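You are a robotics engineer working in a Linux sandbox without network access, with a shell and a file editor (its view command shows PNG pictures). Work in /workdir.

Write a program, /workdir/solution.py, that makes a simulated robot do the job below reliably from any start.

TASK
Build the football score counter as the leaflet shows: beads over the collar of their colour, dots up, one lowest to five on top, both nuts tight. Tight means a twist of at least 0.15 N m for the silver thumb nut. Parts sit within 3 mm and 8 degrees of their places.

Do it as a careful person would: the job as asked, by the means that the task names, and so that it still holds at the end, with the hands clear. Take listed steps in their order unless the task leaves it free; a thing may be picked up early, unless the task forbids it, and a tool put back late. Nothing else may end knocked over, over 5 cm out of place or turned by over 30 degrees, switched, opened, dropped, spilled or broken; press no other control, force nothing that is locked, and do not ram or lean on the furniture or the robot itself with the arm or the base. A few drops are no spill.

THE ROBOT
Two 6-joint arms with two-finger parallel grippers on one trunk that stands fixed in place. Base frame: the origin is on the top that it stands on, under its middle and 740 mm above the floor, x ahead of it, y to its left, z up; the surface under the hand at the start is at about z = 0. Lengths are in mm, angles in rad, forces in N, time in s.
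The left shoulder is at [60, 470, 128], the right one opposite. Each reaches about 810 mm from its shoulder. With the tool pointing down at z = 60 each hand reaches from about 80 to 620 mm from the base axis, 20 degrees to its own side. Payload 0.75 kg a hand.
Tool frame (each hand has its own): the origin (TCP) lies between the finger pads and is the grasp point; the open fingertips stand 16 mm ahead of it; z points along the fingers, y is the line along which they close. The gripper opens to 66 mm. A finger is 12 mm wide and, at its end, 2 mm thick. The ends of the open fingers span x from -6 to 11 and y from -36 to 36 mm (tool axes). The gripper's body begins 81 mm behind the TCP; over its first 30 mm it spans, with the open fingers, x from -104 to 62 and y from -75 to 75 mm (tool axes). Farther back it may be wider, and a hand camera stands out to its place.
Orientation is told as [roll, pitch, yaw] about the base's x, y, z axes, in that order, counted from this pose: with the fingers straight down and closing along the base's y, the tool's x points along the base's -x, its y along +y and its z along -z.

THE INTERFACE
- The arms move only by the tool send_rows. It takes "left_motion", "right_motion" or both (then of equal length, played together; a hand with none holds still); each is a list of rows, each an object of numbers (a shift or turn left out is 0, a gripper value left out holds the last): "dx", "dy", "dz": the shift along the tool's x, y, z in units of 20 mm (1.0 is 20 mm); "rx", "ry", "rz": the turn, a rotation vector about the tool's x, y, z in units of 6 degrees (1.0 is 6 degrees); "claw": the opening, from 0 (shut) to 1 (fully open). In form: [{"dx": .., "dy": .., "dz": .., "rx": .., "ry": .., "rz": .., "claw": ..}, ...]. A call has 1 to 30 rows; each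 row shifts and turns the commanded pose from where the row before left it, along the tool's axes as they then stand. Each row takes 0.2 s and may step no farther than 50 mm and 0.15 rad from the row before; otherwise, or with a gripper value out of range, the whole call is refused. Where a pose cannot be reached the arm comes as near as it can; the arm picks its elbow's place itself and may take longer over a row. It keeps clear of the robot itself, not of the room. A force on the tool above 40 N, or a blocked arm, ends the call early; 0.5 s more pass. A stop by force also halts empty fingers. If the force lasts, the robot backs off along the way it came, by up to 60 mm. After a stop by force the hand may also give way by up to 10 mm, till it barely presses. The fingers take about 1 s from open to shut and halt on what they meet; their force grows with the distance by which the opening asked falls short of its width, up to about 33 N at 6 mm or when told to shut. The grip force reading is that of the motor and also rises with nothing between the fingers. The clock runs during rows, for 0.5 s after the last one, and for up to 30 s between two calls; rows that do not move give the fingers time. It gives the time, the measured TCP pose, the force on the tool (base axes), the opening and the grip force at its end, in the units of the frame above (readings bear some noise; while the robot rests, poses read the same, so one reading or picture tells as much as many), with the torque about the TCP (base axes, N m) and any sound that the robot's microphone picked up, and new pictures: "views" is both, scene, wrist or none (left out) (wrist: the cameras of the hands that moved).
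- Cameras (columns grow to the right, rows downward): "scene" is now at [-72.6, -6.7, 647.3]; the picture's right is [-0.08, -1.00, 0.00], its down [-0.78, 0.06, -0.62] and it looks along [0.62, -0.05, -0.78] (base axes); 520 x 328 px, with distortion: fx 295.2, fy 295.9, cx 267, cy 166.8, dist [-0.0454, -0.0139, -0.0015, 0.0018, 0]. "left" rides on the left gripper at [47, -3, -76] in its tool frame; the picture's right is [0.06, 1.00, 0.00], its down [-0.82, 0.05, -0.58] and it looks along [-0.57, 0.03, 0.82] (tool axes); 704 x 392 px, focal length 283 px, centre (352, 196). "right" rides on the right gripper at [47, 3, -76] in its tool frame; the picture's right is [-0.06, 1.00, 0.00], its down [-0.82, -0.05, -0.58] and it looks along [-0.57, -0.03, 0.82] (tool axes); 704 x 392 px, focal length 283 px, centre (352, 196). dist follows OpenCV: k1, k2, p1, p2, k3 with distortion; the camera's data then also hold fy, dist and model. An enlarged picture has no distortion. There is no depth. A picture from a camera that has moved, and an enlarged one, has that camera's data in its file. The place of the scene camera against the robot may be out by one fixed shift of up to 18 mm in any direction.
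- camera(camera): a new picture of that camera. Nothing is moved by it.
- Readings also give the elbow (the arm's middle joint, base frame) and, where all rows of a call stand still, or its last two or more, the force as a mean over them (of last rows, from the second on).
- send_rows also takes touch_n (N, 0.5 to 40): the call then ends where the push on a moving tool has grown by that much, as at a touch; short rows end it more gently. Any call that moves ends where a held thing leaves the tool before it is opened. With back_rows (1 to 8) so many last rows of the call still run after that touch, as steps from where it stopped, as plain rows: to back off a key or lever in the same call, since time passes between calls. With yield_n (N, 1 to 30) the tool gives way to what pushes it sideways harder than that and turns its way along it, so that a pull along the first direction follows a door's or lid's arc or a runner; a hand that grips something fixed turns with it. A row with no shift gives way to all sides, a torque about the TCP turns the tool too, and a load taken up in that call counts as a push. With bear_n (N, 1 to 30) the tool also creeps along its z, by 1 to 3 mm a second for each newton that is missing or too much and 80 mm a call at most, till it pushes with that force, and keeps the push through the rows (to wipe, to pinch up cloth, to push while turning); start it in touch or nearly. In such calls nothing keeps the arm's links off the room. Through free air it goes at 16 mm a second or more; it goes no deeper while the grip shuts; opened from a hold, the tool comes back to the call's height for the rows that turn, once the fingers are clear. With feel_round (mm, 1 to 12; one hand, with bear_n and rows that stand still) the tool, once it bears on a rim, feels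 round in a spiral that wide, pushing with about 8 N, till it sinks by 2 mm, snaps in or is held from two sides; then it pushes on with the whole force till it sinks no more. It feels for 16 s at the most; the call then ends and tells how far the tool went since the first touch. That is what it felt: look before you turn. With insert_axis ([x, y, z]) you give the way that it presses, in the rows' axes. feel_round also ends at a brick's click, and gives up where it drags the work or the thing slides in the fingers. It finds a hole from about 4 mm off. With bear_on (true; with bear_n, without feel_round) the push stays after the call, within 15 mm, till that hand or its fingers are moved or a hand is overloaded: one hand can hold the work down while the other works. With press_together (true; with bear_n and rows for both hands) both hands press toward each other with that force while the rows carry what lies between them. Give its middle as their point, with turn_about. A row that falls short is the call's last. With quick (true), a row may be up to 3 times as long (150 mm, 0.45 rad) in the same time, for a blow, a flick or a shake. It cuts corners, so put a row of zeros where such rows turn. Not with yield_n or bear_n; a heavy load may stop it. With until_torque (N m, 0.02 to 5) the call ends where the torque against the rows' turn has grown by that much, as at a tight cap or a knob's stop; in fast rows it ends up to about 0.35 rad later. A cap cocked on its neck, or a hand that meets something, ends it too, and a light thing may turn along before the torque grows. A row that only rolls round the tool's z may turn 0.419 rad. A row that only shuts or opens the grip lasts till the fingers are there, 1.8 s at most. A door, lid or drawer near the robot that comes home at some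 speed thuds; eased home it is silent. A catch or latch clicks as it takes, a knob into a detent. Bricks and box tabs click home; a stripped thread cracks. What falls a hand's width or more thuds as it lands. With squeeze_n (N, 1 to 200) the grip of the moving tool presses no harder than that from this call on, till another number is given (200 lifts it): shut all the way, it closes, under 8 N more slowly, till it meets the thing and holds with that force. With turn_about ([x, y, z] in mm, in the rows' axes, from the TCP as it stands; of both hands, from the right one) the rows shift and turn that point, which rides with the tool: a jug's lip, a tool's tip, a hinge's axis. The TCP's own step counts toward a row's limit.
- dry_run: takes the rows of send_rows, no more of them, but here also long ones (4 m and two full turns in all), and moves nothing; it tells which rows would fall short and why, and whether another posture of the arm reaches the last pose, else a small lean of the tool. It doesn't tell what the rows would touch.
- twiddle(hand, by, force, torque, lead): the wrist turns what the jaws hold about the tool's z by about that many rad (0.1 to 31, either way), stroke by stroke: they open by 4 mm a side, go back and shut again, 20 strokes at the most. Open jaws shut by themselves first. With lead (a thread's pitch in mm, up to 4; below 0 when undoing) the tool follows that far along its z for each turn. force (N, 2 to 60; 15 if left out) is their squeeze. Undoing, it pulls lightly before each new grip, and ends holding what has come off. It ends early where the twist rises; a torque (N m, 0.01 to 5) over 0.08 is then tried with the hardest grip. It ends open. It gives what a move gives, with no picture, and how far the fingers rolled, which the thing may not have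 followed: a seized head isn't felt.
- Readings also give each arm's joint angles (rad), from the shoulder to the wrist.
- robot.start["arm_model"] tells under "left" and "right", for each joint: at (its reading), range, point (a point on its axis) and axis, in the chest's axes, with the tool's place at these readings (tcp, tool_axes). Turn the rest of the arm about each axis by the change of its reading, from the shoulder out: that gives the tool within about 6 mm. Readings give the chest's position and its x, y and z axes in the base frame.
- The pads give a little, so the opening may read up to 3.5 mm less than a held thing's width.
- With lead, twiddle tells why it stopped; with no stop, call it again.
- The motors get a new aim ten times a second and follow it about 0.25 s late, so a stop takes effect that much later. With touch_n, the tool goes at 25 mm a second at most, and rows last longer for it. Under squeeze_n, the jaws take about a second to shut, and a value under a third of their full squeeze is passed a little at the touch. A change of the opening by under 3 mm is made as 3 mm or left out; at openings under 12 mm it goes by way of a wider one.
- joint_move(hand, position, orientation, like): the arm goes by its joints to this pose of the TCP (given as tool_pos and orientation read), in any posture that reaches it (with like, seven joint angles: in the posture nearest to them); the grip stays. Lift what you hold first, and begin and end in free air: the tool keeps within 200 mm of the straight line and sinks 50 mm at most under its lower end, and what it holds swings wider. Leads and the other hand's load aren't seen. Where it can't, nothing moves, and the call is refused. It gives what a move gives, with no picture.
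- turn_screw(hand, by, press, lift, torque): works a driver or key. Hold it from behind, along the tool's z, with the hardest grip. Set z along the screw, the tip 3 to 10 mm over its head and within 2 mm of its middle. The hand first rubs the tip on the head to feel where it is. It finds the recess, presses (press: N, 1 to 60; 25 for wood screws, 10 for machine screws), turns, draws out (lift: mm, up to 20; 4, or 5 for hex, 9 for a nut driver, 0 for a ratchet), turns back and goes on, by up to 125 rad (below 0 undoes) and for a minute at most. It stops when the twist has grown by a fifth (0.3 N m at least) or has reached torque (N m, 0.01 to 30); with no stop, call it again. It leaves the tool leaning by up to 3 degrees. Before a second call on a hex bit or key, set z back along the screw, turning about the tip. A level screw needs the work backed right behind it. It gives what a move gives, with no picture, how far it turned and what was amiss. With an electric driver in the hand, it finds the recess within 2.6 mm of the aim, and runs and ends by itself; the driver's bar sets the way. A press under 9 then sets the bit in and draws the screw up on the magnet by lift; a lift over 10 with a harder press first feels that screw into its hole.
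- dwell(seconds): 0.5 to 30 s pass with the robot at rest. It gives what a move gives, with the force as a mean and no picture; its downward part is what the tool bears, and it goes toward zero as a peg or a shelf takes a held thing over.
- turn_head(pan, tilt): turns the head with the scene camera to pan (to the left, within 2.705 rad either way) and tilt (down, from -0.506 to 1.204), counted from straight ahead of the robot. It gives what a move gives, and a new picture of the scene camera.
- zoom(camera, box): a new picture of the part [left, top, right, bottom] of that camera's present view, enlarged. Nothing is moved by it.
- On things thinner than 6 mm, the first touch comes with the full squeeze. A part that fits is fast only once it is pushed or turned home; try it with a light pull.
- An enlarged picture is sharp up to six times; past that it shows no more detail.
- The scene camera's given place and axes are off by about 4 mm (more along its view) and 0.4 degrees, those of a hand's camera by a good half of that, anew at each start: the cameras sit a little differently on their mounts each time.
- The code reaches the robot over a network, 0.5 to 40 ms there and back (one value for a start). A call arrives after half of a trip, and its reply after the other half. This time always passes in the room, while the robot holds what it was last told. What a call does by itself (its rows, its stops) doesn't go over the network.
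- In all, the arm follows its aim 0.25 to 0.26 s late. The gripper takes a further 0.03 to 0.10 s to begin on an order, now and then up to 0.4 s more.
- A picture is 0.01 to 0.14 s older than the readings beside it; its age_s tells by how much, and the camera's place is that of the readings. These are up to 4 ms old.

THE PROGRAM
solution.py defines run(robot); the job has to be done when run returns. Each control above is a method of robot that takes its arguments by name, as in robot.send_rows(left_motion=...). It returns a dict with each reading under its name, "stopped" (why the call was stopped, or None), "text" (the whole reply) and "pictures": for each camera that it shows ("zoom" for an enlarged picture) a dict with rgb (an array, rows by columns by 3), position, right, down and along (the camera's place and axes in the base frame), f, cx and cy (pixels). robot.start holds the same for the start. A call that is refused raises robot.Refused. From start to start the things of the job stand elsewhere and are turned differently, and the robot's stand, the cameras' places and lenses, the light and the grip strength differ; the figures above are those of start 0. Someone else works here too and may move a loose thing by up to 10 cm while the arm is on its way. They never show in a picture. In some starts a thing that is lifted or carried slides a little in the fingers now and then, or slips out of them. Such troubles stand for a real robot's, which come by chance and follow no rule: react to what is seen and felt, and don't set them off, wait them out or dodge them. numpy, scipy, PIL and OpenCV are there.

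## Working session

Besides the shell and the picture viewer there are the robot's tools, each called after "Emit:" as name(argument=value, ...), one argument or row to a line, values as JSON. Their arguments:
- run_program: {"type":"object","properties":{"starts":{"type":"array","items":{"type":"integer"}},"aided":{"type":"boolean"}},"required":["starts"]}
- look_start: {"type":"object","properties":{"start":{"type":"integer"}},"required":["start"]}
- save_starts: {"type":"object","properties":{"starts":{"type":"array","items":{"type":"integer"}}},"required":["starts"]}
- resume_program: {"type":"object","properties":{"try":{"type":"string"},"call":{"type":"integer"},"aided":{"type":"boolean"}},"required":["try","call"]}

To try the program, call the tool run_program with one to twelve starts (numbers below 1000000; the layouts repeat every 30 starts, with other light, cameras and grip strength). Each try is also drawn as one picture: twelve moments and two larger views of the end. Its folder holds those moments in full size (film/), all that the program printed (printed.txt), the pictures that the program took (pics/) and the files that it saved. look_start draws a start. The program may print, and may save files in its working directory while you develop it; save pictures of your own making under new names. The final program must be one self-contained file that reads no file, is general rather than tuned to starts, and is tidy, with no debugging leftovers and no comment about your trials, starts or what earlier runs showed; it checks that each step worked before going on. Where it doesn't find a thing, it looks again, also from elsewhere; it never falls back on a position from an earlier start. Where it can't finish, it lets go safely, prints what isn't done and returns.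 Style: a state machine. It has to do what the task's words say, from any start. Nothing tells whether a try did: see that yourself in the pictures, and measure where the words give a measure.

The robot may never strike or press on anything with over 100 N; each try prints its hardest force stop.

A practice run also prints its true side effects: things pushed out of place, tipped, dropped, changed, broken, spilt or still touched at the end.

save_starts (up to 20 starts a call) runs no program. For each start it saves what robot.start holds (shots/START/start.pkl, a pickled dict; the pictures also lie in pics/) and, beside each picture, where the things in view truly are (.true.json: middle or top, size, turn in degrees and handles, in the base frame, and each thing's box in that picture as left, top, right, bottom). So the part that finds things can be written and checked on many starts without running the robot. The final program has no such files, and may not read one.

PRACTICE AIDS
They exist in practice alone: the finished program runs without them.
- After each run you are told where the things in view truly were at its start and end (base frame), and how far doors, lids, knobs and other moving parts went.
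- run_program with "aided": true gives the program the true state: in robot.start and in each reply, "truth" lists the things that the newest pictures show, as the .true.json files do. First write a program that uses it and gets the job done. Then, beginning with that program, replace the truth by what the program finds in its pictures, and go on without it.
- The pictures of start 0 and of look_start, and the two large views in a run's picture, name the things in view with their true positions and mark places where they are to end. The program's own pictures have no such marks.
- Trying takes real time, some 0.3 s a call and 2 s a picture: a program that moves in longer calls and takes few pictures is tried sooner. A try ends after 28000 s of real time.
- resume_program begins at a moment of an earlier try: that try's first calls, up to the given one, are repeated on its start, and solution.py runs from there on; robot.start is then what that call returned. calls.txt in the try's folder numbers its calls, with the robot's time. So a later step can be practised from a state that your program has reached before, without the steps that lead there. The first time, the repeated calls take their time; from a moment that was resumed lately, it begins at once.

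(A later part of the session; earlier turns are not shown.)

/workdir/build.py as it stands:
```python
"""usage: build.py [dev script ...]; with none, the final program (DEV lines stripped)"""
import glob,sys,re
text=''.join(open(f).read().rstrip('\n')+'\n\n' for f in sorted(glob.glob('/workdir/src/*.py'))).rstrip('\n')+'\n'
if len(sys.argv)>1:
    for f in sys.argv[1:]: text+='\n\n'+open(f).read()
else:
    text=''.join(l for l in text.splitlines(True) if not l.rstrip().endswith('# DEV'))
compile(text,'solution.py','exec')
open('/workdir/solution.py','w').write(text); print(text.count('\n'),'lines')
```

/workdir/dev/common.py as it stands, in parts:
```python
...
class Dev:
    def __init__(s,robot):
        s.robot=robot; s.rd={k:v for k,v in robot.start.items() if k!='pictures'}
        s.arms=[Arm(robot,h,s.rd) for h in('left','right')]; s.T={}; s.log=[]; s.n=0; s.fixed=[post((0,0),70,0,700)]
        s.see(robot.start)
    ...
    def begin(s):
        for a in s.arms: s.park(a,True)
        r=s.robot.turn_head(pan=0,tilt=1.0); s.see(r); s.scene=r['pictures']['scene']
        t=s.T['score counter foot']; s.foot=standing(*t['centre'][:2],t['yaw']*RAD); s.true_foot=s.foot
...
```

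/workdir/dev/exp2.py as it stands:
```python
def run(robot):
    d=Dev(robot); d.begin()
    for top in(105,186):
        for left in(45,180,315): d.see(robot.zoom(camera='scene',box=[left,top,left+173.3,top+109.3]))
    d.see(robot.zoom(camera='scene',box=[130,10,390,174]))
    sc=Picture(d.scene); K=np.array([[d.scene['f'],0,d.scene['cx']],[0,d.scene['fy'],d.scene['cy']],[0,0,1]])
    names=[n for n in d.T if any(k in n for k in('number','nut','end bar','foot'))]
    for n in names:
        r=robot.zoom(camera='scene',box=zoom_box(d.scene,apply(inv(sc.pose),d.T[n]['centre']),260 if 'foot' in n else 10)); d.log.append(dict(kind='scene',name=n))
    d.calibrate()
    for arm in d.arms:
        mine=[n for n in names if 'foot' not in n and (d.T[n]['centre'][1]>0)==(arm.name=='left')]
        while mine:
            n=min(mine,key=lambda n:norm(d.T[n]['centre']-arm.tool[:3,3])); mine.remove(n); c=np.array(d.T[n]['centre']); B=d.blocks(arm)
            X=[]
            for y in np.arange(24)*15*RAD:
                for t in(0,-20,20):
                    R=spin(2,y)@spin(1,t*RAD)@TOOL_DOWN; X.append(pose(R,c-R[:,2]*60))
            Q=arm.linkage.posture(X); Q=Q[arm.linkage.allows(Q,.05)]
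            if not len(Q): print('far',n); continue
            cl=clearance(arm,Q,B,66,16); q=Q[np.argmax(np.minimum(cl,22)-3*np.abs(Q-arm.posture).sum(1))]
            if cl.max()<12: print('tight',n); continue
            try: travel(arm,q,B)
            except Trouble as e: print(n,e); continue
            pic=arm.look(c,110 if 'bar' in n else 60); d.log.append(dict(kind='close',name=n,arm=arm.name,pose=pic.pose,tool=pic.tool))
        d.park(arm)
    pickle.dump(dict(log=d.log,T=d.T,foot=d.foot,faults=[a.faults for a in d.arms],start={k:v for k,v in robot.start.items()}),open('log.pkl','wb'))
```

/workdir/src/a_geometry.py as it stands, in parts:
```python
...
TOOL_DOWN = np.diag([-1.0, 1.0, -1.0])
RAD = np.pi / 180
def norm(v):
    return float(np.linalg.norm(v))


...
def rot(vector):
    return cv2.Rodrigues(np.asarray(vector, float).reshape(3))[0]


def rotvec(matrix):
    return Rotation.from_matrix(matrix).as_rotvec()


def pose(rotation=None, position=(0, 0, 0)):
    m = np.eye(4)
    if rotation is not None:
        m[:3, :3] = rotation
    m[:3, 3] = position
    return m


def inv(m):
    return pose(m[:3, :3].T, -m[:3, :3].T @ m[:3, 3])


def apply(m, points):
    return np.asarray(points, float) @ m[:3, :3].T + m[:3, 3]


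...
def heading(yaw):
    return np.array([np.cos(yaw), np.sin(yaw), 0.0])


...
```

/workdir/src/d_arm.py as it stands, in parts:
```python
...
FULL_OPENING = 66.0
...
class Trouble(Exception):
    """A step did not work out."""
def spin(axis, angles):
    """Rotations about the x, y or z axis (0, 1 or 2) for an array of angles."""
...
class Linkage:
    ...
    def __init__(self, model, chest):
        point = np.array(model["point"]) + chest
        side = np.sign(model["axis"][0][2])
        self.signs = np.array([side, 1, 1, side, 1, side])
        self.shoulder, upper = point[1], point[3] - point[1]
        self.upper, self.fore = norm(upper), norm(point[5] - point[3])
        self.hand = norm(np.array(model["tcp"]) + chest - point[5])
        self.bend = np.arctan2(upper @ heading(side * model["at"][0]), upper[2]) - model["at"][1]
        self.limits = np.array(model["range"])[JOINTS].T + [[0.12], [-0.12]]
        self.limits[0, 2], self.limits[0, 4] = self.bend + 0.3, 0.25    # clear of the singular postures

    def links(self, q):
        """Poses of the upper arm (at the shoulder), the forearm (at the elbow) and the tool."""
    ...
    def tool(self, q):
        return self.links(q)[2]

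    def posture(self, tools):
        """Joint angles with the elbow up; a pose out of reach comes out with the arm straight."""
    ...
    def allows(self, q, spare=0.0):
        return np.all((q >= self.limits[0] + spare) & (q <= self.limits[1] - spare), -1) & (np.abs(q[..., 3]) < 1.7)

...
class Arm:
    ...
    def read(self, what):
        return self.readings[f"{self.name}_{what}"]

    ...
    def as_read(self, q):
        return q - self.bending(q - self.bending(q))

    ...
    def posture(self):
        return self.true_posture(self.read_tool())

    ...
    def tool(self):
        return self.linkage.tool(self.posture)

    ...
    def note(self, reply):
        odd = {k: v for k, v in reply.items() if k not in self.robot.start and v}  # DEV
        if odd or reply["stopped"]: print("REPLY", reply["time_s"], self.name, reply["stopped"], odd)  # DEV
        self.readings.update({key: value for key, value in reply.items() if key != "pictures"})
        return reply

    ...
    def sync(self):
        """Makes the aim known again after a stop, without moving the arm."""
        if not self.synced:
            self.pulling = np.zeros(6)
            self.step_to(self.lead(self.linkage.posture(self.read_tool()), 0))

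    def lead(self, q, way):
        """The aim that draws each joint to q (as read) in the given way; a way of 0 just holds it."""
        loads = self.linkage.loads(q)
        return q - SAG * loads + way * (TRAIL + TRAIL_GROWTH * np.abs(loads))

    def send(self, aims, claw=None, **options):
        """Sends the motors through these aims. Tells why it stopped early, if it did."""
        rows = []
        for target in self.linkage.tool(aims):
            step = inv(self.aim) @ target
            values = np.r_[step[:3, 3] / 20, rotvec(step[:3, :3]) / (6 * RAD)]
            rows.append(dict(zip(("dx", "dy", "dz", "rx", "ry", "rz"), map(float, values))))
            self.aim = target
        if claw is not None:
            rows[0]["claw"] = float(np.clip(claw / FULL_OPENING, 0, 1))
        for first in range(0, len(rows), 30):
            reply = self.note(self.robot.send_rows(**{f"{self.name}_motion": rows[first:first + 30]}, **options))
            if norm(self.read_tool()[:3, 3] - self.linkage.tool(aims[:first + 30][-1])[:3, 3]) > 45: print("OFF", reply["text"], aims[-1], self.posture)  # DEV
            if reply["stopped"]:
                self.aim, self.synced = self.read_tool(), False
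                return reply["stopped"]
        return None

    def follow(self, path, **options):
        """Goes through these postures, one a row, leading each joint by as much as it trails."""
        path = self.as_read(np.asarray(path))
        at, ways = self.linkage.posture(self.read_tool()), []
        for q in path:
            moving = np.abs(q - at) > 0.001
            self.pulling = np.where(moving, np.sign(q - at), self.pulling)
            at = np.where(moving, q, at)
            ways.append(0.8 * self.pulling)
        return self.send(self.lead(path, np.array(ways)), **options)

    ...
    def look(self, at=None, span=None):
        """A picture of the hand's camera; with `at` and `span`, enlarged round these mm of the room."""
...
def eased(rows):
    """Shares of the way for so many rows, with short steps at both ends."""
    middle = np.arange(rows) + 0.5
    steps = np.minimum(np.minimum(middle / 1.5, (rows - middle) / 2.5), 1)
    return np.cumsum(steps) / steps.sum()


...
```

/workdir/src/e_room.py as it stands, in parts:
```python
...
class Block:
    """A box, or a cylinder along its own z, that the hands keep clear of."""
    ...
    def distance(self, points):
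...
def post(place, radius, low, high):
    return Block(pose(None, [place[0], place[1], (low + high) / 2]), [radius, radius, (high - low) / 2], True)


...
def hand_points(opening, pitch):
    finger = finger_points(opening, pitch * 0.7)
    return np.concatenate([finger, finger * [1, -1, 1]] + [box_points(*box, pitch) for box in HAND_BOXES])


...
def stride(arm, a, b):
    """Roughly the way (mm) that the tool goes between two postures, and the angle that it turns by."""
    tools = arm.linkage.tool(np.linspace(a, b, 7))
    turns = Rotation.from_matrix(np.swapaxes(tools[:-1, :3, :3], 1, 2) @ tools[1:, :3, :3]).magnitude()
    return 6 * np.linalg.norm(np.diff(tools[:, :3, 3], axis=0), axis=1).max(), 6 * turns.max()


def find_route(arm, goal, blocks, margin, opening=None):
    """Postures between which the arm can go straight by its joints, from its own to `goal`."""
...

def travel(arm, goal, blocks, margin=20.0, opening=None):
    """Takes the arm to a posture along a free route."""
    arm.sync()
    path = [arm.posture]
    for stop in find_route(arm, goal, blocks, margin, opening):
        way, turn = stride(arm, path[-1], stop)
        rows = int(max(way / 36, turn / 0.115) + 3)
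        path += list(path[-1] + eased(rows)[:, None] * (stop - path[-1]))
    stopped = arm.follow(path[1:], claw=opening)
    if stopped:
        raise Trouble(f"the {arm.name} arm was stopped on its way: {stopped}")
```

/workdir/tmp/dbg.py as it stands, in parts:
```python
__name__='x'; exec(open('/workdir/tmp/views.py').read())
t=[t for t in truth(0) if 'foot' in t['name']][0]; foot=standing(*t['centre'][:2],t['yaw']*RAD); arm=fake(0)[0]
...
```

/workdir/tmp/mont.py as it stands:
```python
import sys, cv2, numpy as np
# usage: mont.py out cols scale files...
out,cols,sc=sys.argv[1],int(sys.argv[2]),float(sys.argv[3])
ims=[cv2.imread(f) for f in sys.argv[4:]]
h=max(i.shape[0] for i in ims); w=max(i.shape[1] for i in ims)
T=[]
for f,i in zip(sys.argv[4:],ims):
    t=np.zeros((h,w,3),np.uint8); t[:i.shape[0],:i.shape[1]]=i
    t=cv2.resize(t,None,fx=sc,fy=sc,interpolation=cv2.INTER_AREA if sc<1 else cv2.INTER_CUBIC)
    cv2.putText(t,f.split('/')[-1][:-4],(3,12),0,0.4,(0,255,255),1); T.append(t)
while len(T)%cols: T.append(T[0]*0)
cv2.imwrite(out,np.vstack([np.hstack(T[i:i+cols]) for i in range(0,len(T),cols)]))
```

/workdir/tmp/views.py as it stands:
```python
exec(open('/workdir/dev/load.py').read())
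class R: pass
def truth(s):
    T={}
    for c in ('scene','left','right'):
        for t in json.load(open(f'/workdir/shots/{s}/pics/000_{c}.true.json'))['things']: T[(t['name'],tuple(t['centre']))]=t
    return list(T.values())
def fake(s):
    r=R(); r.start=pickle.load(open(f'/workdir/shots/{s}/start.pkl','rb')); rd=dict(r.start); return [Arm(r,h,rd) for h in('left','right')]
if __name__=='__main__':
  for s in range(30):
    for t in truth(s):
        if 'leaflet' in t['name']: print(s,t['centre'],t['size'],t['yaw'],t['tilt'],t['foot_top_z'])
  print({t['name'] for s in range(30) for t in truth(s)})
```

Emit:
run_program(
  starts=[0],
  aided=true,
)

```text
start 0: the program crashed; ended at 25 s after 14 calls; force stops 0; side effects: none; picture: runs/018_start0/film.png
truly, at the start (base frame, mm): score counter foot middle [305.0, 29.0, 94.0], turned -93.0 degrees; red number one bead middle [259.0, 191.0, 17.0], turned -169.0 degrees; red number two bead middle [236.0, 254.0, 17.0], turned -174.0 degrees; red number three bead middle [431.0, 325.0, 15.0], turned 11.0 degrees; red number four bead middle [478.0, 122.0, 9.0], turned -42.0 degrees; red number five bead middle [320.0, 247.0, 17.0], turned -31.0 degrees; blue number one bead middle [228.0, -228.0, 15.0], turned 44.0 degrees; blue number two bead middle [390.0, -247.0, 17.0], turned 97.0 degrees; blue number three bead middle [383.0, -177.0, 17.0], turned 83.0 degrees; blue number four bead middle [423.0, -116.0, 17.0], turned 60.0 degrees; blue number five bead middle [314.0, -284.0, 17.0], turned -127.0 degrees; counter end bar middle [395.0, 230.0, 23.0], turned -90.0 degrees; silver thumb nut middle [405.0, 111.0, 12.0], turned 44.0 degrees; silver thumb nut middle [226.0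, -287.0, 12.0], turned -26.0 degrees; red bead board middle [330.0, 230.0, 8.0], turned -90.0 degrees; blue bead board middle [330.0, -190.0, 4.0], turned -90.0 degrees
truly, at the end (base frame, mm): score counter foot middle [305.0, 29.0, 94.0], turned -93.0 degrees; red number one bead middle [259.0, 191.0, 17.0], turned -169.0 degrees; red number two bead middle [236.0, 254.0, 17.0], turned -174.0 degrees; red number three bead middle [431.0, 325.0, 15.0], turned 11.0 degrees; red number four bead middle [478.0, 122.0, 9.0], turned -42.0 degrees; blue number one bead middle [228.0, -228.0, 15.0], turned 44.0 degrees; blue number two bead middle [390.0, -247.0, 17.0], turned 97.0 degrees; blue number three bead middle [383.0, -177.0, 17.0], turned 83.0 degrees; blue number four bead middle [423.0, -116.0, 17.0], turned 60.0 degrees; blue number five bead middle [314.0, -284.0, 17.0], turned -127.0 degrees; silver thumb nut middle [405.0, 111.0, 12.0], turned 44.0 degrees; silver thumb nut middle [226.0, -287.0, 12.0], turned -26.0 degrees; red bead board middle [330.0, 230.0, 8.0], turned -90.0 degrees; table football ball middle [364.0, -431.0, 22.0], turned 125.0 degrees; small ball dish middle [364.0, -431.0, 10.0], turned -55.0 degrees; blue bead board middle [330.0, -190.0, 4.0], turned -90.0 degrees
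.967]}
REPLY 24.7 left None {'left hand out of reach, approached as far as the arm can': "row 14 (row 14: the arm would meet the robot's body; short by 9.0 mm and 0.07 rad)", "left joints allow a turn about the tool's z of": [0.698, -2.443]}
OFF time_s: 24.7
left_tool_pos: [271.0, 113.6, 186.2]
left_orientation: [0.611, -0.398, -1.184]
left_wrist_force: [3.0, -11.5, 2.2]
left_torque: [0.2, 0.07, 0.15]
left_opening: 66.1
left_grasp_force: 0.0
left_joint angles: [1.339, 0.016, 0.0, 1.859, -0.756, 1.114, 0.574]
left_elbow: [74.9, 406.9, 427.1]
left hand out of reach, approached as far as the arm can: row 14 (row 14: the arm would meet the robot's body; short by 9.0 mm and 0.07 rad)
right_tool_pos: [280.4, -429.4, 254.9]
right_orientation: [0.005, -0.018, -0.003]
right_wrist_force: [4.0, 0.8, 2.1]
right_torque: [-0.04, 0.03, -0.01]
right_opening: 66.1
right_grasp_force: 0.1
right_joint angles: [0.18, -0.454, 0.0, 1.922, 0.002, 1.656, 0.183]
right_elbow: [-17.1, -484.0, 424.0]
left joints allow a turn about the tool's z of: [0.698, -2.443]
chest position: [-0.3, -0.1, 127.9]
chest axes: [[1.0, 0.0, 0.0], [0.0, 1.0, 0.0], [0.0, 0.0, 1.0]]
head pan, tilt: [0.0, 0.998] [-1.5 -0.1  2.2  1.1  0.8 -0.8] [-1.3  0.   1.9  0.8  1.1 -0.5]
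Traceback (most recent call last):
  File "solution.py", line 953, in run
    d=Dev(robot); d.begin(); d.calibrate()
                             ~~~~~~~~~~~^^
  File "solution.py", line 943, in calibrate
    travel(arm,Q[0],B,28); pic=arm.look()
    ~~~~~~^^^^^^^^^^^^^^^
  File "solution.py", line 796, in travel
    stopped = arm.follow(path[1:], claw=opening)
  File "solution.py", line 588, in follow
    return self.send(self.lead(path, np.array(ways)), **options)
           ~~~~~~~~~^^^^^^^^^^^^^^^^^^^^^^^^^^^^^^^^^^^^^^^^^^^^
  File "solution.py", line 572, in send
    reply = self.note(self.robot.send_rows(**{f"{self.name}_motion": rows[first:first + 30]}, **options))
                      ~~~~~~~~~~~~~~~~~~~~^^^^^^^^^^^^^^^^^^^^^^^^^^^^^^^^^^^^^^^^^^^^^^^^^^^^^^^^^^^^^^
Refused: row 1 steps farther than a row can; nothing moved
```

```bash
cd /workdir && ls runs/018_start0/film | tail -n 4; python - <<'E'
import cv2,glob
f=sorted(glob.glob('/workdir/runs/018_start0/film/*'))
print([ (x.split('/')[-1],cv2.imread(x).shape) for x in f[-3:]])
im=cv2.imread('/workdir/runs/018_start0/film.png'); print(im.shape); cv2.imwrite('/workdir/tmp/m.png',im[-im.shape[0]*2//5:])
E
```

```text
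08_21s.png
09_21s.png
10_25s.png
11_25s.png
[('09_21s.png', (400, 640, 3)), ('10_25s.png', (400, 640, 3)), ('11_25s.png', (400, 640, 3))]
(1000, 1280, 3)
```

View /workdir/tmp/m.png

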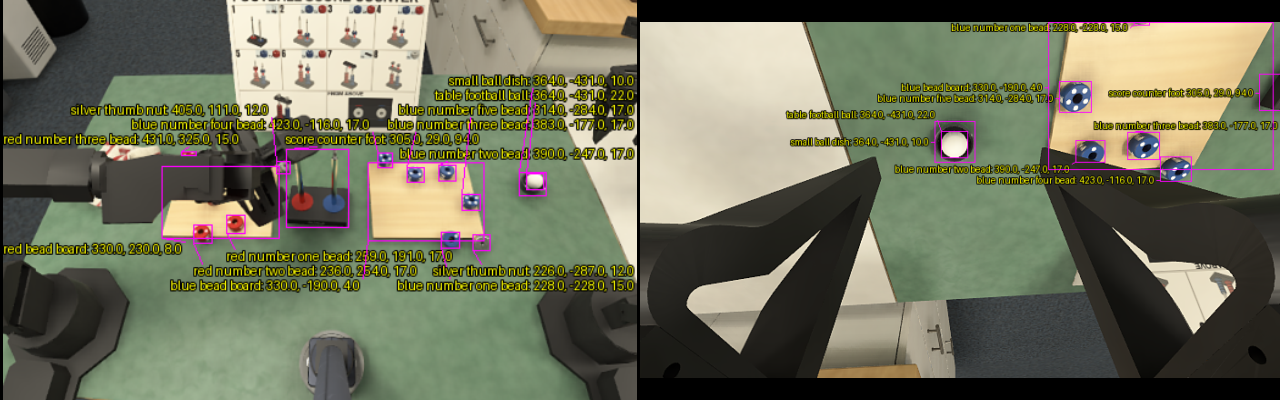

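```bash
cd /workdir && cat > dev/exp3.py <<'E'
def run(robot):
    d=Dev(robot); d.begin(); rng=np.random.default_rng(0); out=[]
    for A in d.arms:
        L=A.linkage; sd=np.sign(L.shoulder[1]); q0=L.posture(A.aim); k=0
        while k<(260 if sd>0 else 100):
            P=[rng.uniform(40,330),sd*rng.uniform(-130,430),rng.uniform(10,280)]
            R=rot(heading(rng.uniform(0,7))*rng.uniform(0,1.1))@spin(2,rng.uniform(0,7))@TOOL_DOWN
            q=L.posture(pose(R,P))
            if not L.allows(q): continue
            k+=1; Q=np.linspace(q0,q,31); X=L.tool(Q); rows=[]
            for a,b in zip(X,X[1:]):
                st=inv(a)@b; rows.append(dict(zip(("dx","dy","dz","rx","ry","rz"),map(float,np.r_[st[:3,3]/20,rotvec(st[:3,:3])/(6*RAD)]))))
            r=robot.dry_run(**{A.name+'_motion':rows}); out.append((A.name,Q,r['text']))
    pickle.dump(out,open('log.pkl','wb'))
E
python build.py dev/common.py dev/exp3.py
```

```text
965 lines
```

Emit:
run_program(
  starts=[11],
  aided=true,
)

```text
start 11: the program ran to its end; ended at 21 s after 365 calls; force stops 0; side effects: none; picture: runs/019_start11/film.png
truly, at the start (base frame, mm): score counter foot middle [260.0, 20.0, 94.0], turned -90.0 degrees; red number one bead middle [225.0, 137.0, 17.0], turned -124.0 degrees; red number two bead middle [290.0, 335.0, 17.0], turned 53.0 degrees; red number three bead middle [425.0, 209.0, 9.0], turned 6.0 degrees; red number four bead middle [290.0, 170.0, 17.0], turned -166.0 degrees; red number five bead middle [191.0, 237.0, 17.0], turned 93.0 degrees; blue number one bead middle [346.0, -293.0, 17.0], turned 49.0 degrees; blue number two bead middle [321.0, -72.0, 14.0], turned -44.0 degrees; blue number three bead middle [386.0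, -223.0, 14.0], turned -148.0 degrees; blue number four bead middle [212.0, -81.0, 17.0], turned 170.0 degrees; blue number five bead middle [233.0, -174.0, 17.0], turned -65.0 degrees; counter end bar middle [345.0, 230.0, 23.0], turned -90.0 degrees; silver thumb nut middle [385.0, 120.0, 10.0], turned -81.0 degrees; silver thumb nut middle [280.0, -282.0, 18.0], turned 169.0 degrees; blue bead board middle [280.0, -190.0, 4.0], turned -90.0 degrees; score counter leaflet middle [560.0, -52.0, 133.0], turned -87.0 degrees
truly, at the end (base frame, mm): score counter foot middle [260.0, 20.0, 94.0], turned -90.0 degrees; red number one bead middle [225.0, 137.0, 17.0], turned -124.0 degrees; red number two bead middle [290.0, 335.0, 17.0], turned 53.0 degrees; red number three bead middle [425.0, 209.0, 9.0], turned 6.0 degrees; red number four bead middle [290.0, 170.0, 17.0], turned -166.0 degrees; red number five bead middle [191.0, 237.0, 17.0], turned 93.0 degrees; blue number one bead middle [346.0, -293.0, 17.0], turned 49.0 degrees; blue number two bead middle [321.0, -72.0, 14.0], turned -44.0 degrees; blue number three bead middle [386.0, -223.0, 14.0], turned -148.0 degrees; blue number four bead middle [212.0, -81.0, 17.0], turned 170.0 degrees; blue number five bead middle [233.0, -174.0, 17.0], turned -65.0 degrees; counter end bar middle [345.0, 230.0, 23.0], turned -90.0 degrees; silver thumb nut middle [385.0, 120.0, 10.0], turned -81.0 degrees; silver thumb nut middle [280.0, -282.0, 18.0], turned 169.0 degrees; table football ball middle [339.0, -419.0, 22.0], turned 55.0 degrees; red-striped towel middle [346.0, 471.0, 20.0], its own corners [[441.0, 548.0, 2.0], [374.0, 463.0, 1.0], [283.0, 393.0, 1.0], [299.0, 580.0, 1.0]], 24% lying open
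REPLY 4.1 left None {"left joints allow a turn about the tool's z of": [3.142, -2.793]}
REPLY 7.8 right None {"right joints allow a turn about the tool's z of": [2.793, -3.142]}
```

```bash
cd /workdir && cat > tmp/body.py <<'E'
__name__='x'; exec(open('/workdir/tmp/views.py').read())
import re,collections
out=pickle.load(open('runs/019_start11/log.pkl','rb')); A=dict(zip(('left','right'),fake(11)))
c=collections.Counter(re.sub(r'[-\d.]+','#',o[2]).replace('#, ','')[:200] for o in out)
for k,v in c.most_common(8): print(v,k)
k=0
for h,Q,t in out:
    m=re.search(r'\(row (\d+): ([^;]*);',t)
    if m and k<30:
        k+=1; i=int(m[1]); u,f,T=A[h].linkage.links(Q[i]); print(h[0],m[2][-14:],Q[i],'tcp',T[:3,3].round(),'wrist',(T[:3,3]-200*T[:3,2]).round())
E
python tmp/body.py
```

```text
231 every row is in reach
52 left hand would fall short: row # (row #: the arm would meet the robot's body; short by # mm and # rad; no clear posture reaches the last pose from here; it does with the tool turned by [#] rad about 
40 left hand would fall short: row # (row #: the arm would meet the robot's body; short by # mm and # rad; no clear posture reaches the last pose from here)
26 right hand would fall short: row # (row #: the arm would meet the robot's body; short by # mm and # rad; no clear posture reaches the last pose from here; it does with the tool turned by [#] rad about
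11 right hand would fall short: row # (row #: the arm would meet the robot's body; short by # mm and # rad; no clear posture reaches the last pose from here)
l e robot's body [-1.35  0.38  1.75  0.61  1.19  2.33] tcp [252.  99.  56.] wrist [153.  59. 225.]
l e robot's body [-1.36  0.68  0.79  0.17  1.83 -1.65] tcp [197. -14. 162.] wrist [172. -51. 357.]
l e robot's body [-1.38  0.41  1.62  0.29  0.92 -0.08] tcp [196.   3.  56.] wrist [143.  35. 246.]
l e robot's body [-0.91 -0.33  2.48 -0.06  1.66 -1.09] tcp [104. 394. 111.] wrist [189. 304. 268.]
l e robot's body [-1.38 -0.07  1.98 -0.1   1.94 -1.48] tcp [ 80. 277. 181.] wrist [122. 154. 333.]
l e robot's body [-1.22 -0.25  2.67  0.38  1.06 -1.02] tcp [162. 376.  27.] wrist [122. 300. 207.]
l e robot's body [-1.39  0.13  1.88  0.28  1.15 -0.5 ] tcp [173. 117.  96.] wrist [125. 106. 289.]
l e robot's body [-1.36  0.19  1.89  0.09  1.08  1.64] tcp [156. 109.  65.] wrist [141. 101. 264.]
l e robot's body [-1.35  0.32  1.36  0.93  1.87 -2.14] tcp [293. 134. 256.] wrist [159.  32. 363.]
l e robot's body [-1.36  0.05  1.97  0.18  1.49 -1.92] tcp [153. 210. 111.] wrist [132. 134. 295.]
l e robot's body [-1.37 -0.56  2.22  0.09  1.49  2.31] tcp [114. 290. 186.] wrist [ 98. 283. 386.]
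l e robot's body [-1.37 -0.16  1.83  0.57  1.91  0.22] tcp [204. 267. 252.] wrist [120. 166. 402.]
l e robot's body [-1.38 -0.45  2.02  0.16  1.48 -2.11] tcp [137. 239. 227.] wrist [101. 250. 424.]
l e robot's body [-1.35  0.57  1.53 -0.31  1.91 -1.72] tcp [ 74. 142.  76.] wrist [164.  11. 198.]
l e robot's body [-1.37  0.24  1.52  0.08  1.22 -0.69] tcp [165.  24. 155.] wrist [143.  55. 351.]
l e robot's body [-1.35 -0.08  1.76  0.24  1.87 -1.99] tcp [161. 230. 222.] wrist [134. 145. 401.]
l e robot's body [-1.37 -0.35  2.06  0.41  0.69  0.8 ] tcp [188. 102. 252.] wrist [111. 225. 389.]
l e robot's body [-1.37 -0.4   2.1   0.35  1.69 -0.16] tcp [164. 299. 208.] wrist [107. 240. 390.]
l e robot's body [-1.36 -0.69  2.28 -0.04  1.41  0.23] tcp [ 90. 289. 193.] wrist [ 92. 318. 391.]
l e robot's body [-0.61 -0.42  2.68 -0.11  1.1   0.46] tcp [150. 384.  42.] wrist [194. 375. 237.]
l e robot's body [-1.38 -0.32  2.4  -0.13  0.91 -0.39] tcp [ 87. 215.  89.] wrist [102. 249. 285.]
l e robot's body [-1.37 -0.63  2.45  0.45  1.37  1.19] tcp [175. 333. 151.] wrist [ 93. 312. 331.]
l e robot's body [-1.36 -0.53  2.12  0.08  1.68 -0.31] tcp [112. 303. 214.] wrist [101. 275. 412.]
l e robot's body [-1.34  0.45  1.02  0.19  1.96 -2.34] tcp [191.  63. 214.] wrist [169.  -1. 402.]
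l e robot's body [-1.39 -0.55  2.17 -0.14  1.34  1.94] tcp [ 75. 239. 205.] wrist [ 96. 279. 400.]
l e robot's body [-1.37 -0.43  2.68  0.22  0.77 -0.75] tcp [127. 292.  41.] wrist [ 92. 312. 237.]
l e robot's body [-1.36  0.19  1.43  0.5   1.75 -0.67] tcp [229. 126. 224.] wrist [146.  63. 395.]
l e robot's body [-1.37  0.3   1.23 -0.46  1.2   1.38] tcp [ 85. -60. 244.] wrist [150.  33. 408.]
l e robot's body [-1.38  0.13  1.89 -0.01  1.11 -0.95] tcp [131. 105.  88.] wrist [131. 108. 288.]
l e robot's body [-1.34  0.71  1.07 -0.13  1.87 -2.46] tcp [135.  38.  80.] wrist [181. -51. 254.]
```

```bash
cd /workdir && cat > tmp/body.py <<'E'
__name__='x'; exec(open('/workdir/tmp/views.py').read())
import re,collections
out=pickle.load(open('runs/019_start11/log.pkl','rb')); A=dict(zip(('left','right'),fake(11)))
ok=[];bad=[]
for h,Q,t in out:
    m=re.search(r'\(row (\d+): ([^;]*);',t); i=int(m[1]) if m else 31
    ok+=[(h,q) for q in Q[max(0,i-3):i]]
    if m: bad.append((h,Q[i]))
for h in A:
    o=np.sort([abs(q[0]) for n,q in ok if n==h]); b=np.sort([abs(q[0]) for n,q in bad if n==h]); print(h,'ok max',o[-6:],'bad',b[b>1.2][:10])
def feats(h,q):
    a=A[h]; T=a.linkage.tool(q); P=apply(T,hand_points(66,16)); sh=a.linkage.shoulder; r=np.linalg.norm((P-sh)[:,:2],axis=1)
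    u=a.linkage.links(q)[0]; ua=Block(u@pose(None,[0,0,150]),[1,1,150],True)
    return np.array([ua.distance(P).min(),Block(pose(None,[sh[0],sh[1],60]),[1,1,70],True).distance(P).min(),np.hypot(*P[:,:2].T).min()])
for h,q in bad:
    if abs(q[0])<1.33: print(h[0],q,A[h].linkage.tool(q)[:3,3].round(),feats(h,q).round())
F=np.array([feats(h,q) for h,q in ok]); print(np.sort(F,0)[:12].T.round()); print(np.sort([q[2] for h,q in ok])[-10:])
E
python tmp/body.py
```

```text
left ok max [1.34 1.34 1.35 1.35 1.36 1.37] bad [1.21 1.22 1.34 1.34 1.34 1.35 1.35 1.35 1.35 1.35]
right ok max [1.34 1.34 1.34 1.34 1.34 1.36] bad [1.34 1.35 1.35 1.35 1.35 1.35 1.35 1.36 1.36 1.36]
l [-0.91 -0.33  2.48 -0.06  1.66 -1.09] [104. 394. 111.] [ 50.  49. 302.]
l [-1.22 -0.25  2.67  0.38  1.06 -1.02] [162. 376.  27.] [ 93.  87. 274.]
l [-0.61 -0.42  2.68 -0.11  1.1   0.46] [150. 384.  42.] [ 73.  73. 336.]
l [-0.96  0.07  2.39 -0.15  1.56  0.48] [102. 356.  64.] [114. 107. 234.]
l [-0.75 -0.71  2.61  0.02  1.24 -1.97] [162. 380.  99.] [ 63.  62. 348.]
l [-0.28 -0.49  2.74 -0.21  0.72  1.15] [228. 392.  39.] [ 89.  89. 360.]
l [-0.24 -0.47  2.71 -0.69  1.2   0.08] [148. 326.  80.] [ 85.  83. 321.]
l [-0.12 -0.3   2.65 -0.7   1.48  0.12] [132. 333. 100.] [ 74.  72. 322.]
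l [ 1.21 -0.81  2.54  0.1   1.78 -0.14] [ 59. 521. 144.] [ 41.  41. 486.]
l [-0.4  -0.87  2.77  0.04  1.05  2.61] [184. 425.  76.] [ 33.  35. 379.]
r [ 0.   -0.7   2.64  0.34  1.64 -1.41] [ 110. -403.  118.] [ 47.  56. 352.]
r [ 0.65 -0.46  2.51  0.18  1.36  0.15] [ 146. -359.   96.] [100. 102. 320.]
r [ 0.62 -0.73  2.73  0.61  1.13  2.46] [ 108. -309.   96.] [ 16.  16. 294.]
[[23. 27. 37. 49. 51. 54. 56. 57. 60. 61. 61. 62.]
 [24. 31. 39. 50. 50. 55. 56. 60. 61. 61. 63. 63.]
 [38. 43. 51. 54. 55. 57. 58. 59. 64. 65. 65. 66.]]
[2.7  2.71 2.71 2.72 2.73 2.75 2.78 2.8  2.83 2.86]
```

```bash
cd /workdir && cat >> tmp/body.py <<'E'
def prof(h,q):
    a=A[h]; P=apply(a.linkage.tool(q),hand_points(66,9))-a.linkage.shoulder*[1,1,0]; r=np.hypot(P[:,0],P[:,1])
    return [r[(P[:,2]>=z)&(P[:,2]<z+30)].min(initial=999) for z in range(0,300,30)]
print('ok',np.sort([prof(h,q) for h,q in ok],0)[:3].round())
for h,q in bad:
    if abs(q[0])<1.33: print(np.round(prof(h,q)),q[[2,4]])
E
python tmp/body.py | tail -n 16
```

```text
ok [[134. 116.  88.  58.  15.   7.   3.  16.  14.  13.]
 [134. 118.  98.  67.  33.  14.  16.  17.  16.  14.]
 [142. 119. 106.  77.  51.  26.  30.  19.  17.  15.]]
[999. 999. 104.  50.  52.  62.  66.  63.  87. 147.] [2.48 1.66]
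[127. 118.  97.  88.  96. 104. 118. 127. 136. 999.] [2.67 1.06]
[127. 110. 106.  77.  74.  80. 109. 113. 119. 126.] [2.68 1.1 ]
[999. 108. 112. 121. 130. 126. 181. 218. 257. 999.] [2.39 1.56]
[999. 999.  99.  88.  78.  54.  53.  86.  86.  86.] [2.61 1.24]
[156. 135. 100.  93.  90. 103.  98.  92.  89. 157.] [2.74 0.72]
[999. 135. 113.  84.  86.  93.  99. 105. 115. 127.] [2.71 1.2 ]
[999. 999. 105.  73.  78.  93.  92. 131. 153. 175.] [2.65 1.48]
[999. 999. 999. 999.  42.  46.  50.  14.  19.  62.] [2.54 1.78]
[999. 118. 100.  85.  30.  27.  24.  25.  46.  41.] [2.77 1.05]
[999. 999.  94.  72.  55.  39.  27.  24.  25.  77.] [2.64 1.64]
[999. 999. 117. 115. 115.  92.  93. 113. 135. 142.] [2.51 1.36]
[999. 999. 145. 126.  12.   3.   3.  19.  73.  66.] [2.73 1.13]
```

```bash
cd /workdir
python - <<'E'
s=open('src/d_arm.py').read()
s=s.replace('''        self.limits[0, 2], self.limits[0, 4] = self.bend + 0.3, 0.25    # clear of the singular postures
''','''        self.limits[0, 2], self.limits[0, 4] = self.bend + 0.3, 0.25    # clear of the singular postures
        self.limits[:, 0] = -1.28, 1.28    # clear of the trunk
''')
a=s.index('    def send(self'); b=s.index('    def follow(')
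s=s[:a]+'''    def rows_for(self, aims):
        tools = np.concatenate([[self.aim], self.linkage.tool(aims)])
        steps = [inv(a) @ b for a, b in zip(tools, tools[1:])]
        return [dict(zip(("dx", "dy", "dz", "rx", "ry", "rz"),
                         np.r_[step[:3, 3] / 20, rotvec(step[:3, :3]) / (6 * RAD)].tolist())) for step in steps]

    def accepts(self, path):
        """Whether the robot would follow these postures; only a much folded arm needs asking."""
        path = np.asarray(path)
        if path[:, 2].max() < 2.3:
            return True
        picks = np.linspace(0, len(path) - 1, min(len(path), 30)).round().astype(int)
        rows = self.rows_for(self.lead(self.as_read(path[picks]), 0))
        return "short" not in self.robot.dry_run(**{f"{self.name}_motion": rows})["text"]

    def send(self, aims, claw=None, **options):
        """Sends the motors through these aims. Tells why it stopped early, if it did."""
        for first in range(0, len(aims), 30):
            part = aims[first:first + 30]
            rows = self.rows_for(part)
            if claw is not None:
                rows[0]["claw"] = float(np.clip(claw / FULL_OPENING, 0, 1))
            reply = self.note(self.robot.send_rows(**{f"{self.name}_motion": rows}, **options))
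            self.aim = self.linkage.tool(part[-1])
            if reply["stopped"] or "short by" in reply["text"]:
                self.synced = False
                return reply["stopped"] or "it fell short"
        return None

'''+s[b:]
s=s.replace('''        path = self.as_read(np.asarray(path))
        at, ways''','''        self.sync()
        path = self.as_read(np.asarray(path))
        at, ways''')
s=s.replace("if k not in self.robot.start and v}","if k not in self.robot.start and v and 'allow' not in k}")
open('src/d_arm.py','w').write(s)
s=open('src/e_room.py').read()
a=s.index('def travel(')
s=s[:a]+'''def plan_path(arm, goal, blocks, margin=20.0, opening=None):
    """The postures, one a row, that take the arm to `goal` along a free route."""
    path = [arm.posture]
    for stop in find_route(arm, goal, blocks, margin, opening):
        way, turn = stride(arm, path[-1], stop)
        rows = int(max(way / 36, turn / 0.115, np.abs(stop - path[-1]).max() / 0.16) + 3)
        path += list(path[-1] + eased(rows)[:, None] * (stop - path[-1]))
    return path[1:]


def travel(arm, goal, blocks, margin=20.0, opening=None, then=()):
    """Takes the arm to a posture, if the robot accepts the way there and on to the postures `then`."""
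    arm.sync()
    path = plan_path(arm, goal, blocks, margin, opening)
    if not arm.accepts(path + list(then)):
        raise Trouble(f"the {arm.name} arm would meet the robot's body")
    stopped = arm.follow(path, claw=opening)
    if stopped:
        raise Trouble(f"the {arm.name} arm was stopped on its way: {stopped}")
'''
open('src/e_room.py','w').write(s)
s=open('dev/common.py').read()
s=s.replace("s.fixed=[post((0,0),70,0,700)]","s.fixed=[post((0,0),60,0,700)]+[post(a.linkage.shoulder,r,0,h) for a in s.arms for r,h in((70,170),(120,22))]")
s=s.replace("travel(arm,Q[0],B,28); pic=arm.look()","\n                try: travel(arm,Q[0],B,28)\n                except Trouble as e: print(e); continue\n                pic=arm.look()")
open('dev/common.py','w').write(s)
s=open('dev/exp2.py').read()
s=s.replace("for t in(0,-20,20)","for t in(0,-20,20)").replace("top in(105,186)","top in(105,186)")
open('dev/exp2.py','w').write(s)
E
python build.py dev/common.py dev/exp2.py
```

```text
1002 lines
```

Emit:
run_program(
  starts=[0,23],
  aided=true,
)

```text
start 0: the program ran to its end; ended at 84 s after 72 calls; force stops 0; side effects: none; picture: runs/020_start0/film.png
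truly, at the start (base frame, mm): score counter foot middle [305.0, 29.0, 94.0], turned -93.0 degrees; red number one bead middle [259.0, 191.0, 17.0], turned -169.0 degrees; red number two bead middle [236.0, 254.0, 17.0], turned -174.0 degrees; red number three bead middle [431.0, 325.0, 15.0], turned 11.0 degrees; red number four bead middle [478.0, 122.0, 9.0], turned -42.0 degrees; red number five bead middle [320.0, 247.0, 17.0], turned -31.0 degrees; blue number one bead middle [228.0, -228.0, 15.0], turned 44.0 degrees; blue number two bead middle [390.0, -247.0, 17.0], turned 97.0 degrees; blue number three bead middle [383.0, -177.0, 17.0], turned 83.0 degrees; blue number four bead middle [423.0, -116.0, 17.0], turned 60.0 degrees; blue number five bead middle [314.0, -284.0, 17.0], turned -127.0 degrees; counter end bar middle [395.0, 230.0, 23.0], turned -90.0 degrees; silver thumb nut middle [405.0, 111.0, 12.0], turned 44.0 degrees; silver thumb nut middle [226.0, -287.0, 12.0], turned -26.0 degrees; red bead board middle [330.0, 230.0, 8.0], turned -90.0 degrees; blue bead board middle [330.0, -190.0, 4.0], turned -90.0 degrees
truly, at the end (base frame, mm): score counter foot middle [305.0, 29.0, 94.0], turned -93.0 degrees; red number one bead middle [259.0, 191.0, 17.0], turned -169.0 degrees; red number two bead middle [236.0, 254.0, 17.0], turned -174.0 degrees; red number three bead middle [431.0, 325.0, 15.0], turned 11.0 degrees; red number four bead middle [478.0, 122.0, 9.0], turned -42.0 degrees; red number five bead middle [320.0, 247.0, 17.0], turned -31.0 degrees; blue number one bead middle [228.0, -228.0, 15.0], turned 44.0 degrees; blue number two bead middle [390.0, -247.0, 17.0], turned 97.0 degrees; blue number three bead middle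 [383.0, -177.0, 17.0], turned 83.0 degrees; blue number four bead middle [423.0, -116.0, 17.0], turned 60.0 degrees; blue number five bead middle [314.0, -284.0, 17.0], turned -127.0 degrees; counter end bar middle [395.0, 230.0, 23.0], turned -90.0 degrees; silver thumb nut middle [405.0, 111.0, 12.0], turned 44.0 degrees; silver thumb nut middle [226.0, -287.0, 12.0], turned -26.0 degrees; table football ball middle [364.0, -431.0, 22.0], turned 125.0 degrees; small ball dish middle [364.0, -431.0, 10.0], turned -55.0 degrees
no view (40, 60, 25, 250)
no view (-110, 25, 0, 270)
no view (-40, 60, -25, 250)
cal [0.4 1.1 0.5 0.4 0.5 0.8 0.3] [-2.8  2.8  0.   0.   0.   0.8] 53

start 23: the program ran to its end; ended at 77 s after 75 calls; force stops 0; side effects: none; picture: runs/020_start23/film.png
truly, at the start (base frame, mm): score counter foot middle [189.0, 46.0, 94.0], turned 7.0 degrees; red number one bead middle [180.0, 161.0, 17.0], turned -45.0 degrees; red number two bead middle [160.0, 331.0, 17.0], turned 58.0 degrees; red number three bead middle [221.0, 271.0, 17.0], turned 166.0 degrees; red number four bead middle [368.0, 291.0, 9.0], turned -35.0 degrees; red number five bead middle [129.0, 246.0, 15.0], turned 22.0 degrees; blue number one bead middle [218.0, -88.0, 17.0], turned 98.0 degrees; blue number two bead middle [287.0, -106.0, 17.0], turned -54.0 degrees; blue number three bead middle [212.0, -293.0, 17.0], turned -173.0 degrees; blue number four bead middle [126.0, -97.0, 14.0], turned -81.0 degrees; blue number five bead middle [237.0, -226.0, 17.0], turned -136.0 degrees; counter end bar middle [295.0, 230.0, 23.0], turned -90.0 degrees; silver thumb nut middle [301.0, 112.0, 10.0], turned -84.0 degrees; silver thumb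 nut middle [100.0, -322.0, 10.0], turned 163.0 degrees; score counter leaflet middle [487.0, 28.0, 133.0], turned -87.0 degrees; red bead board middle [230.0, 230.0, 8.0], turned -90.0 degrees
truly, at the end (base frame, mm): score counter foot middle [189.0, 46.0, 94.0], turned 7.0 degrees; red number one bead middle [180.0, 161.0, 17.0], turned -45.0 degrees; red number two bead middle [160.0, 331.0, 17.0], turned 58.0 degrees; red number three bead middle [221.0, 271.0, 17.0], turned 166.0 degrees; red number four bead middle [368.0, 291.0, 9.0], turned -35.0 degrees; red number five bead middle [129.0, 246.0, 15.0], turned 22.0 degrees; blue number one bead middle [218.0, -88.0, 17.0], turned 98.0 degrees; blue number two bead middle [287.0, -106.0, 17.0], turned -54.0 degrees; blue number three bead middle [212.0, -293.0, 17.0], turned -173.0 degrees; blue number four bead middle [126.0, -97.0, 14.0], turned -81.0 degrees; blue number five bead middle [237.0, -226.0, 17.0], turned -136.0 degrees; counter end bar middle [295.0, 230.0, 23.0], turned -90.0 degrees; silver thumb nut middle [301.0, 112.0, 10.0], turned -84.0 degrees; silver thumb nut middle [100.0, -322.0, 10.0], turned 163.0 degrees; table football ball middle [275.0, -374.0, 22.0], turned 125.0 degrees; red-striped towel middle [296.0, 471.0, 20.0], its own corners [[391.0, 548.0, 2.0], [324.0, 463.0, 1.0], [233.0, 393.0, 1.0], [249.0, 580.0, 1.0]], 24% lying open
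no view (40, 60, 25, 250)
no view (110, 25, 0, 270)
no view (-110, 25, 0, 270)
no view (-40, 60, -25, 250)
cal [0.4 0.6 0.4 0.5 2.2 1. ] [-3.1 -1.6  0.   0.   0.  -0.1] 39
```

```bash
cd /workdir && ls runs/020_start0/pics/*.png | tr '\n' ' ' | sed 's#runs/020_start0/pics/##g'; F=($(ls runs/020_start23/pics/*zoom.png)); python tmp/mont.py tmp/m.png 3 1 ${F[@]:0:8} $(ls runs/020_start23/pics/*scene.png | tail -n 1)
```

```text
000_left.png 000_right.png 000_scene.png 006_scene.png 007_zoom.png 008_zoom.png 009_zoom.png 010_zoom.png 011_zoom.png 012_zoom.png 013_zoom.png 014_zoom.png 015_zoom.png 016_zoom.png 017_zoom.png 018_zoom.png 019_zoom.png 020_zoom.png 021_zoom.png 022_zoom.png 023_zoom.png 024_zoom.png 025_zoom.png 026_zoom.png 027_zoom.png 028_zoom.png 030_left.png 033_left.png 036_left.png 039_left.png 045_right.png 047_right.png 050_right.png 054_zoom.png 056_zoom.png 058_zoom.png 060_zoom.png 063_zoom.png 065_zoom.png 067_zoom.png 071_zoom.png 073_zoom.png 076_zoom.png 078_zoom.png 080_zoom.png 083_zoom.png 
```

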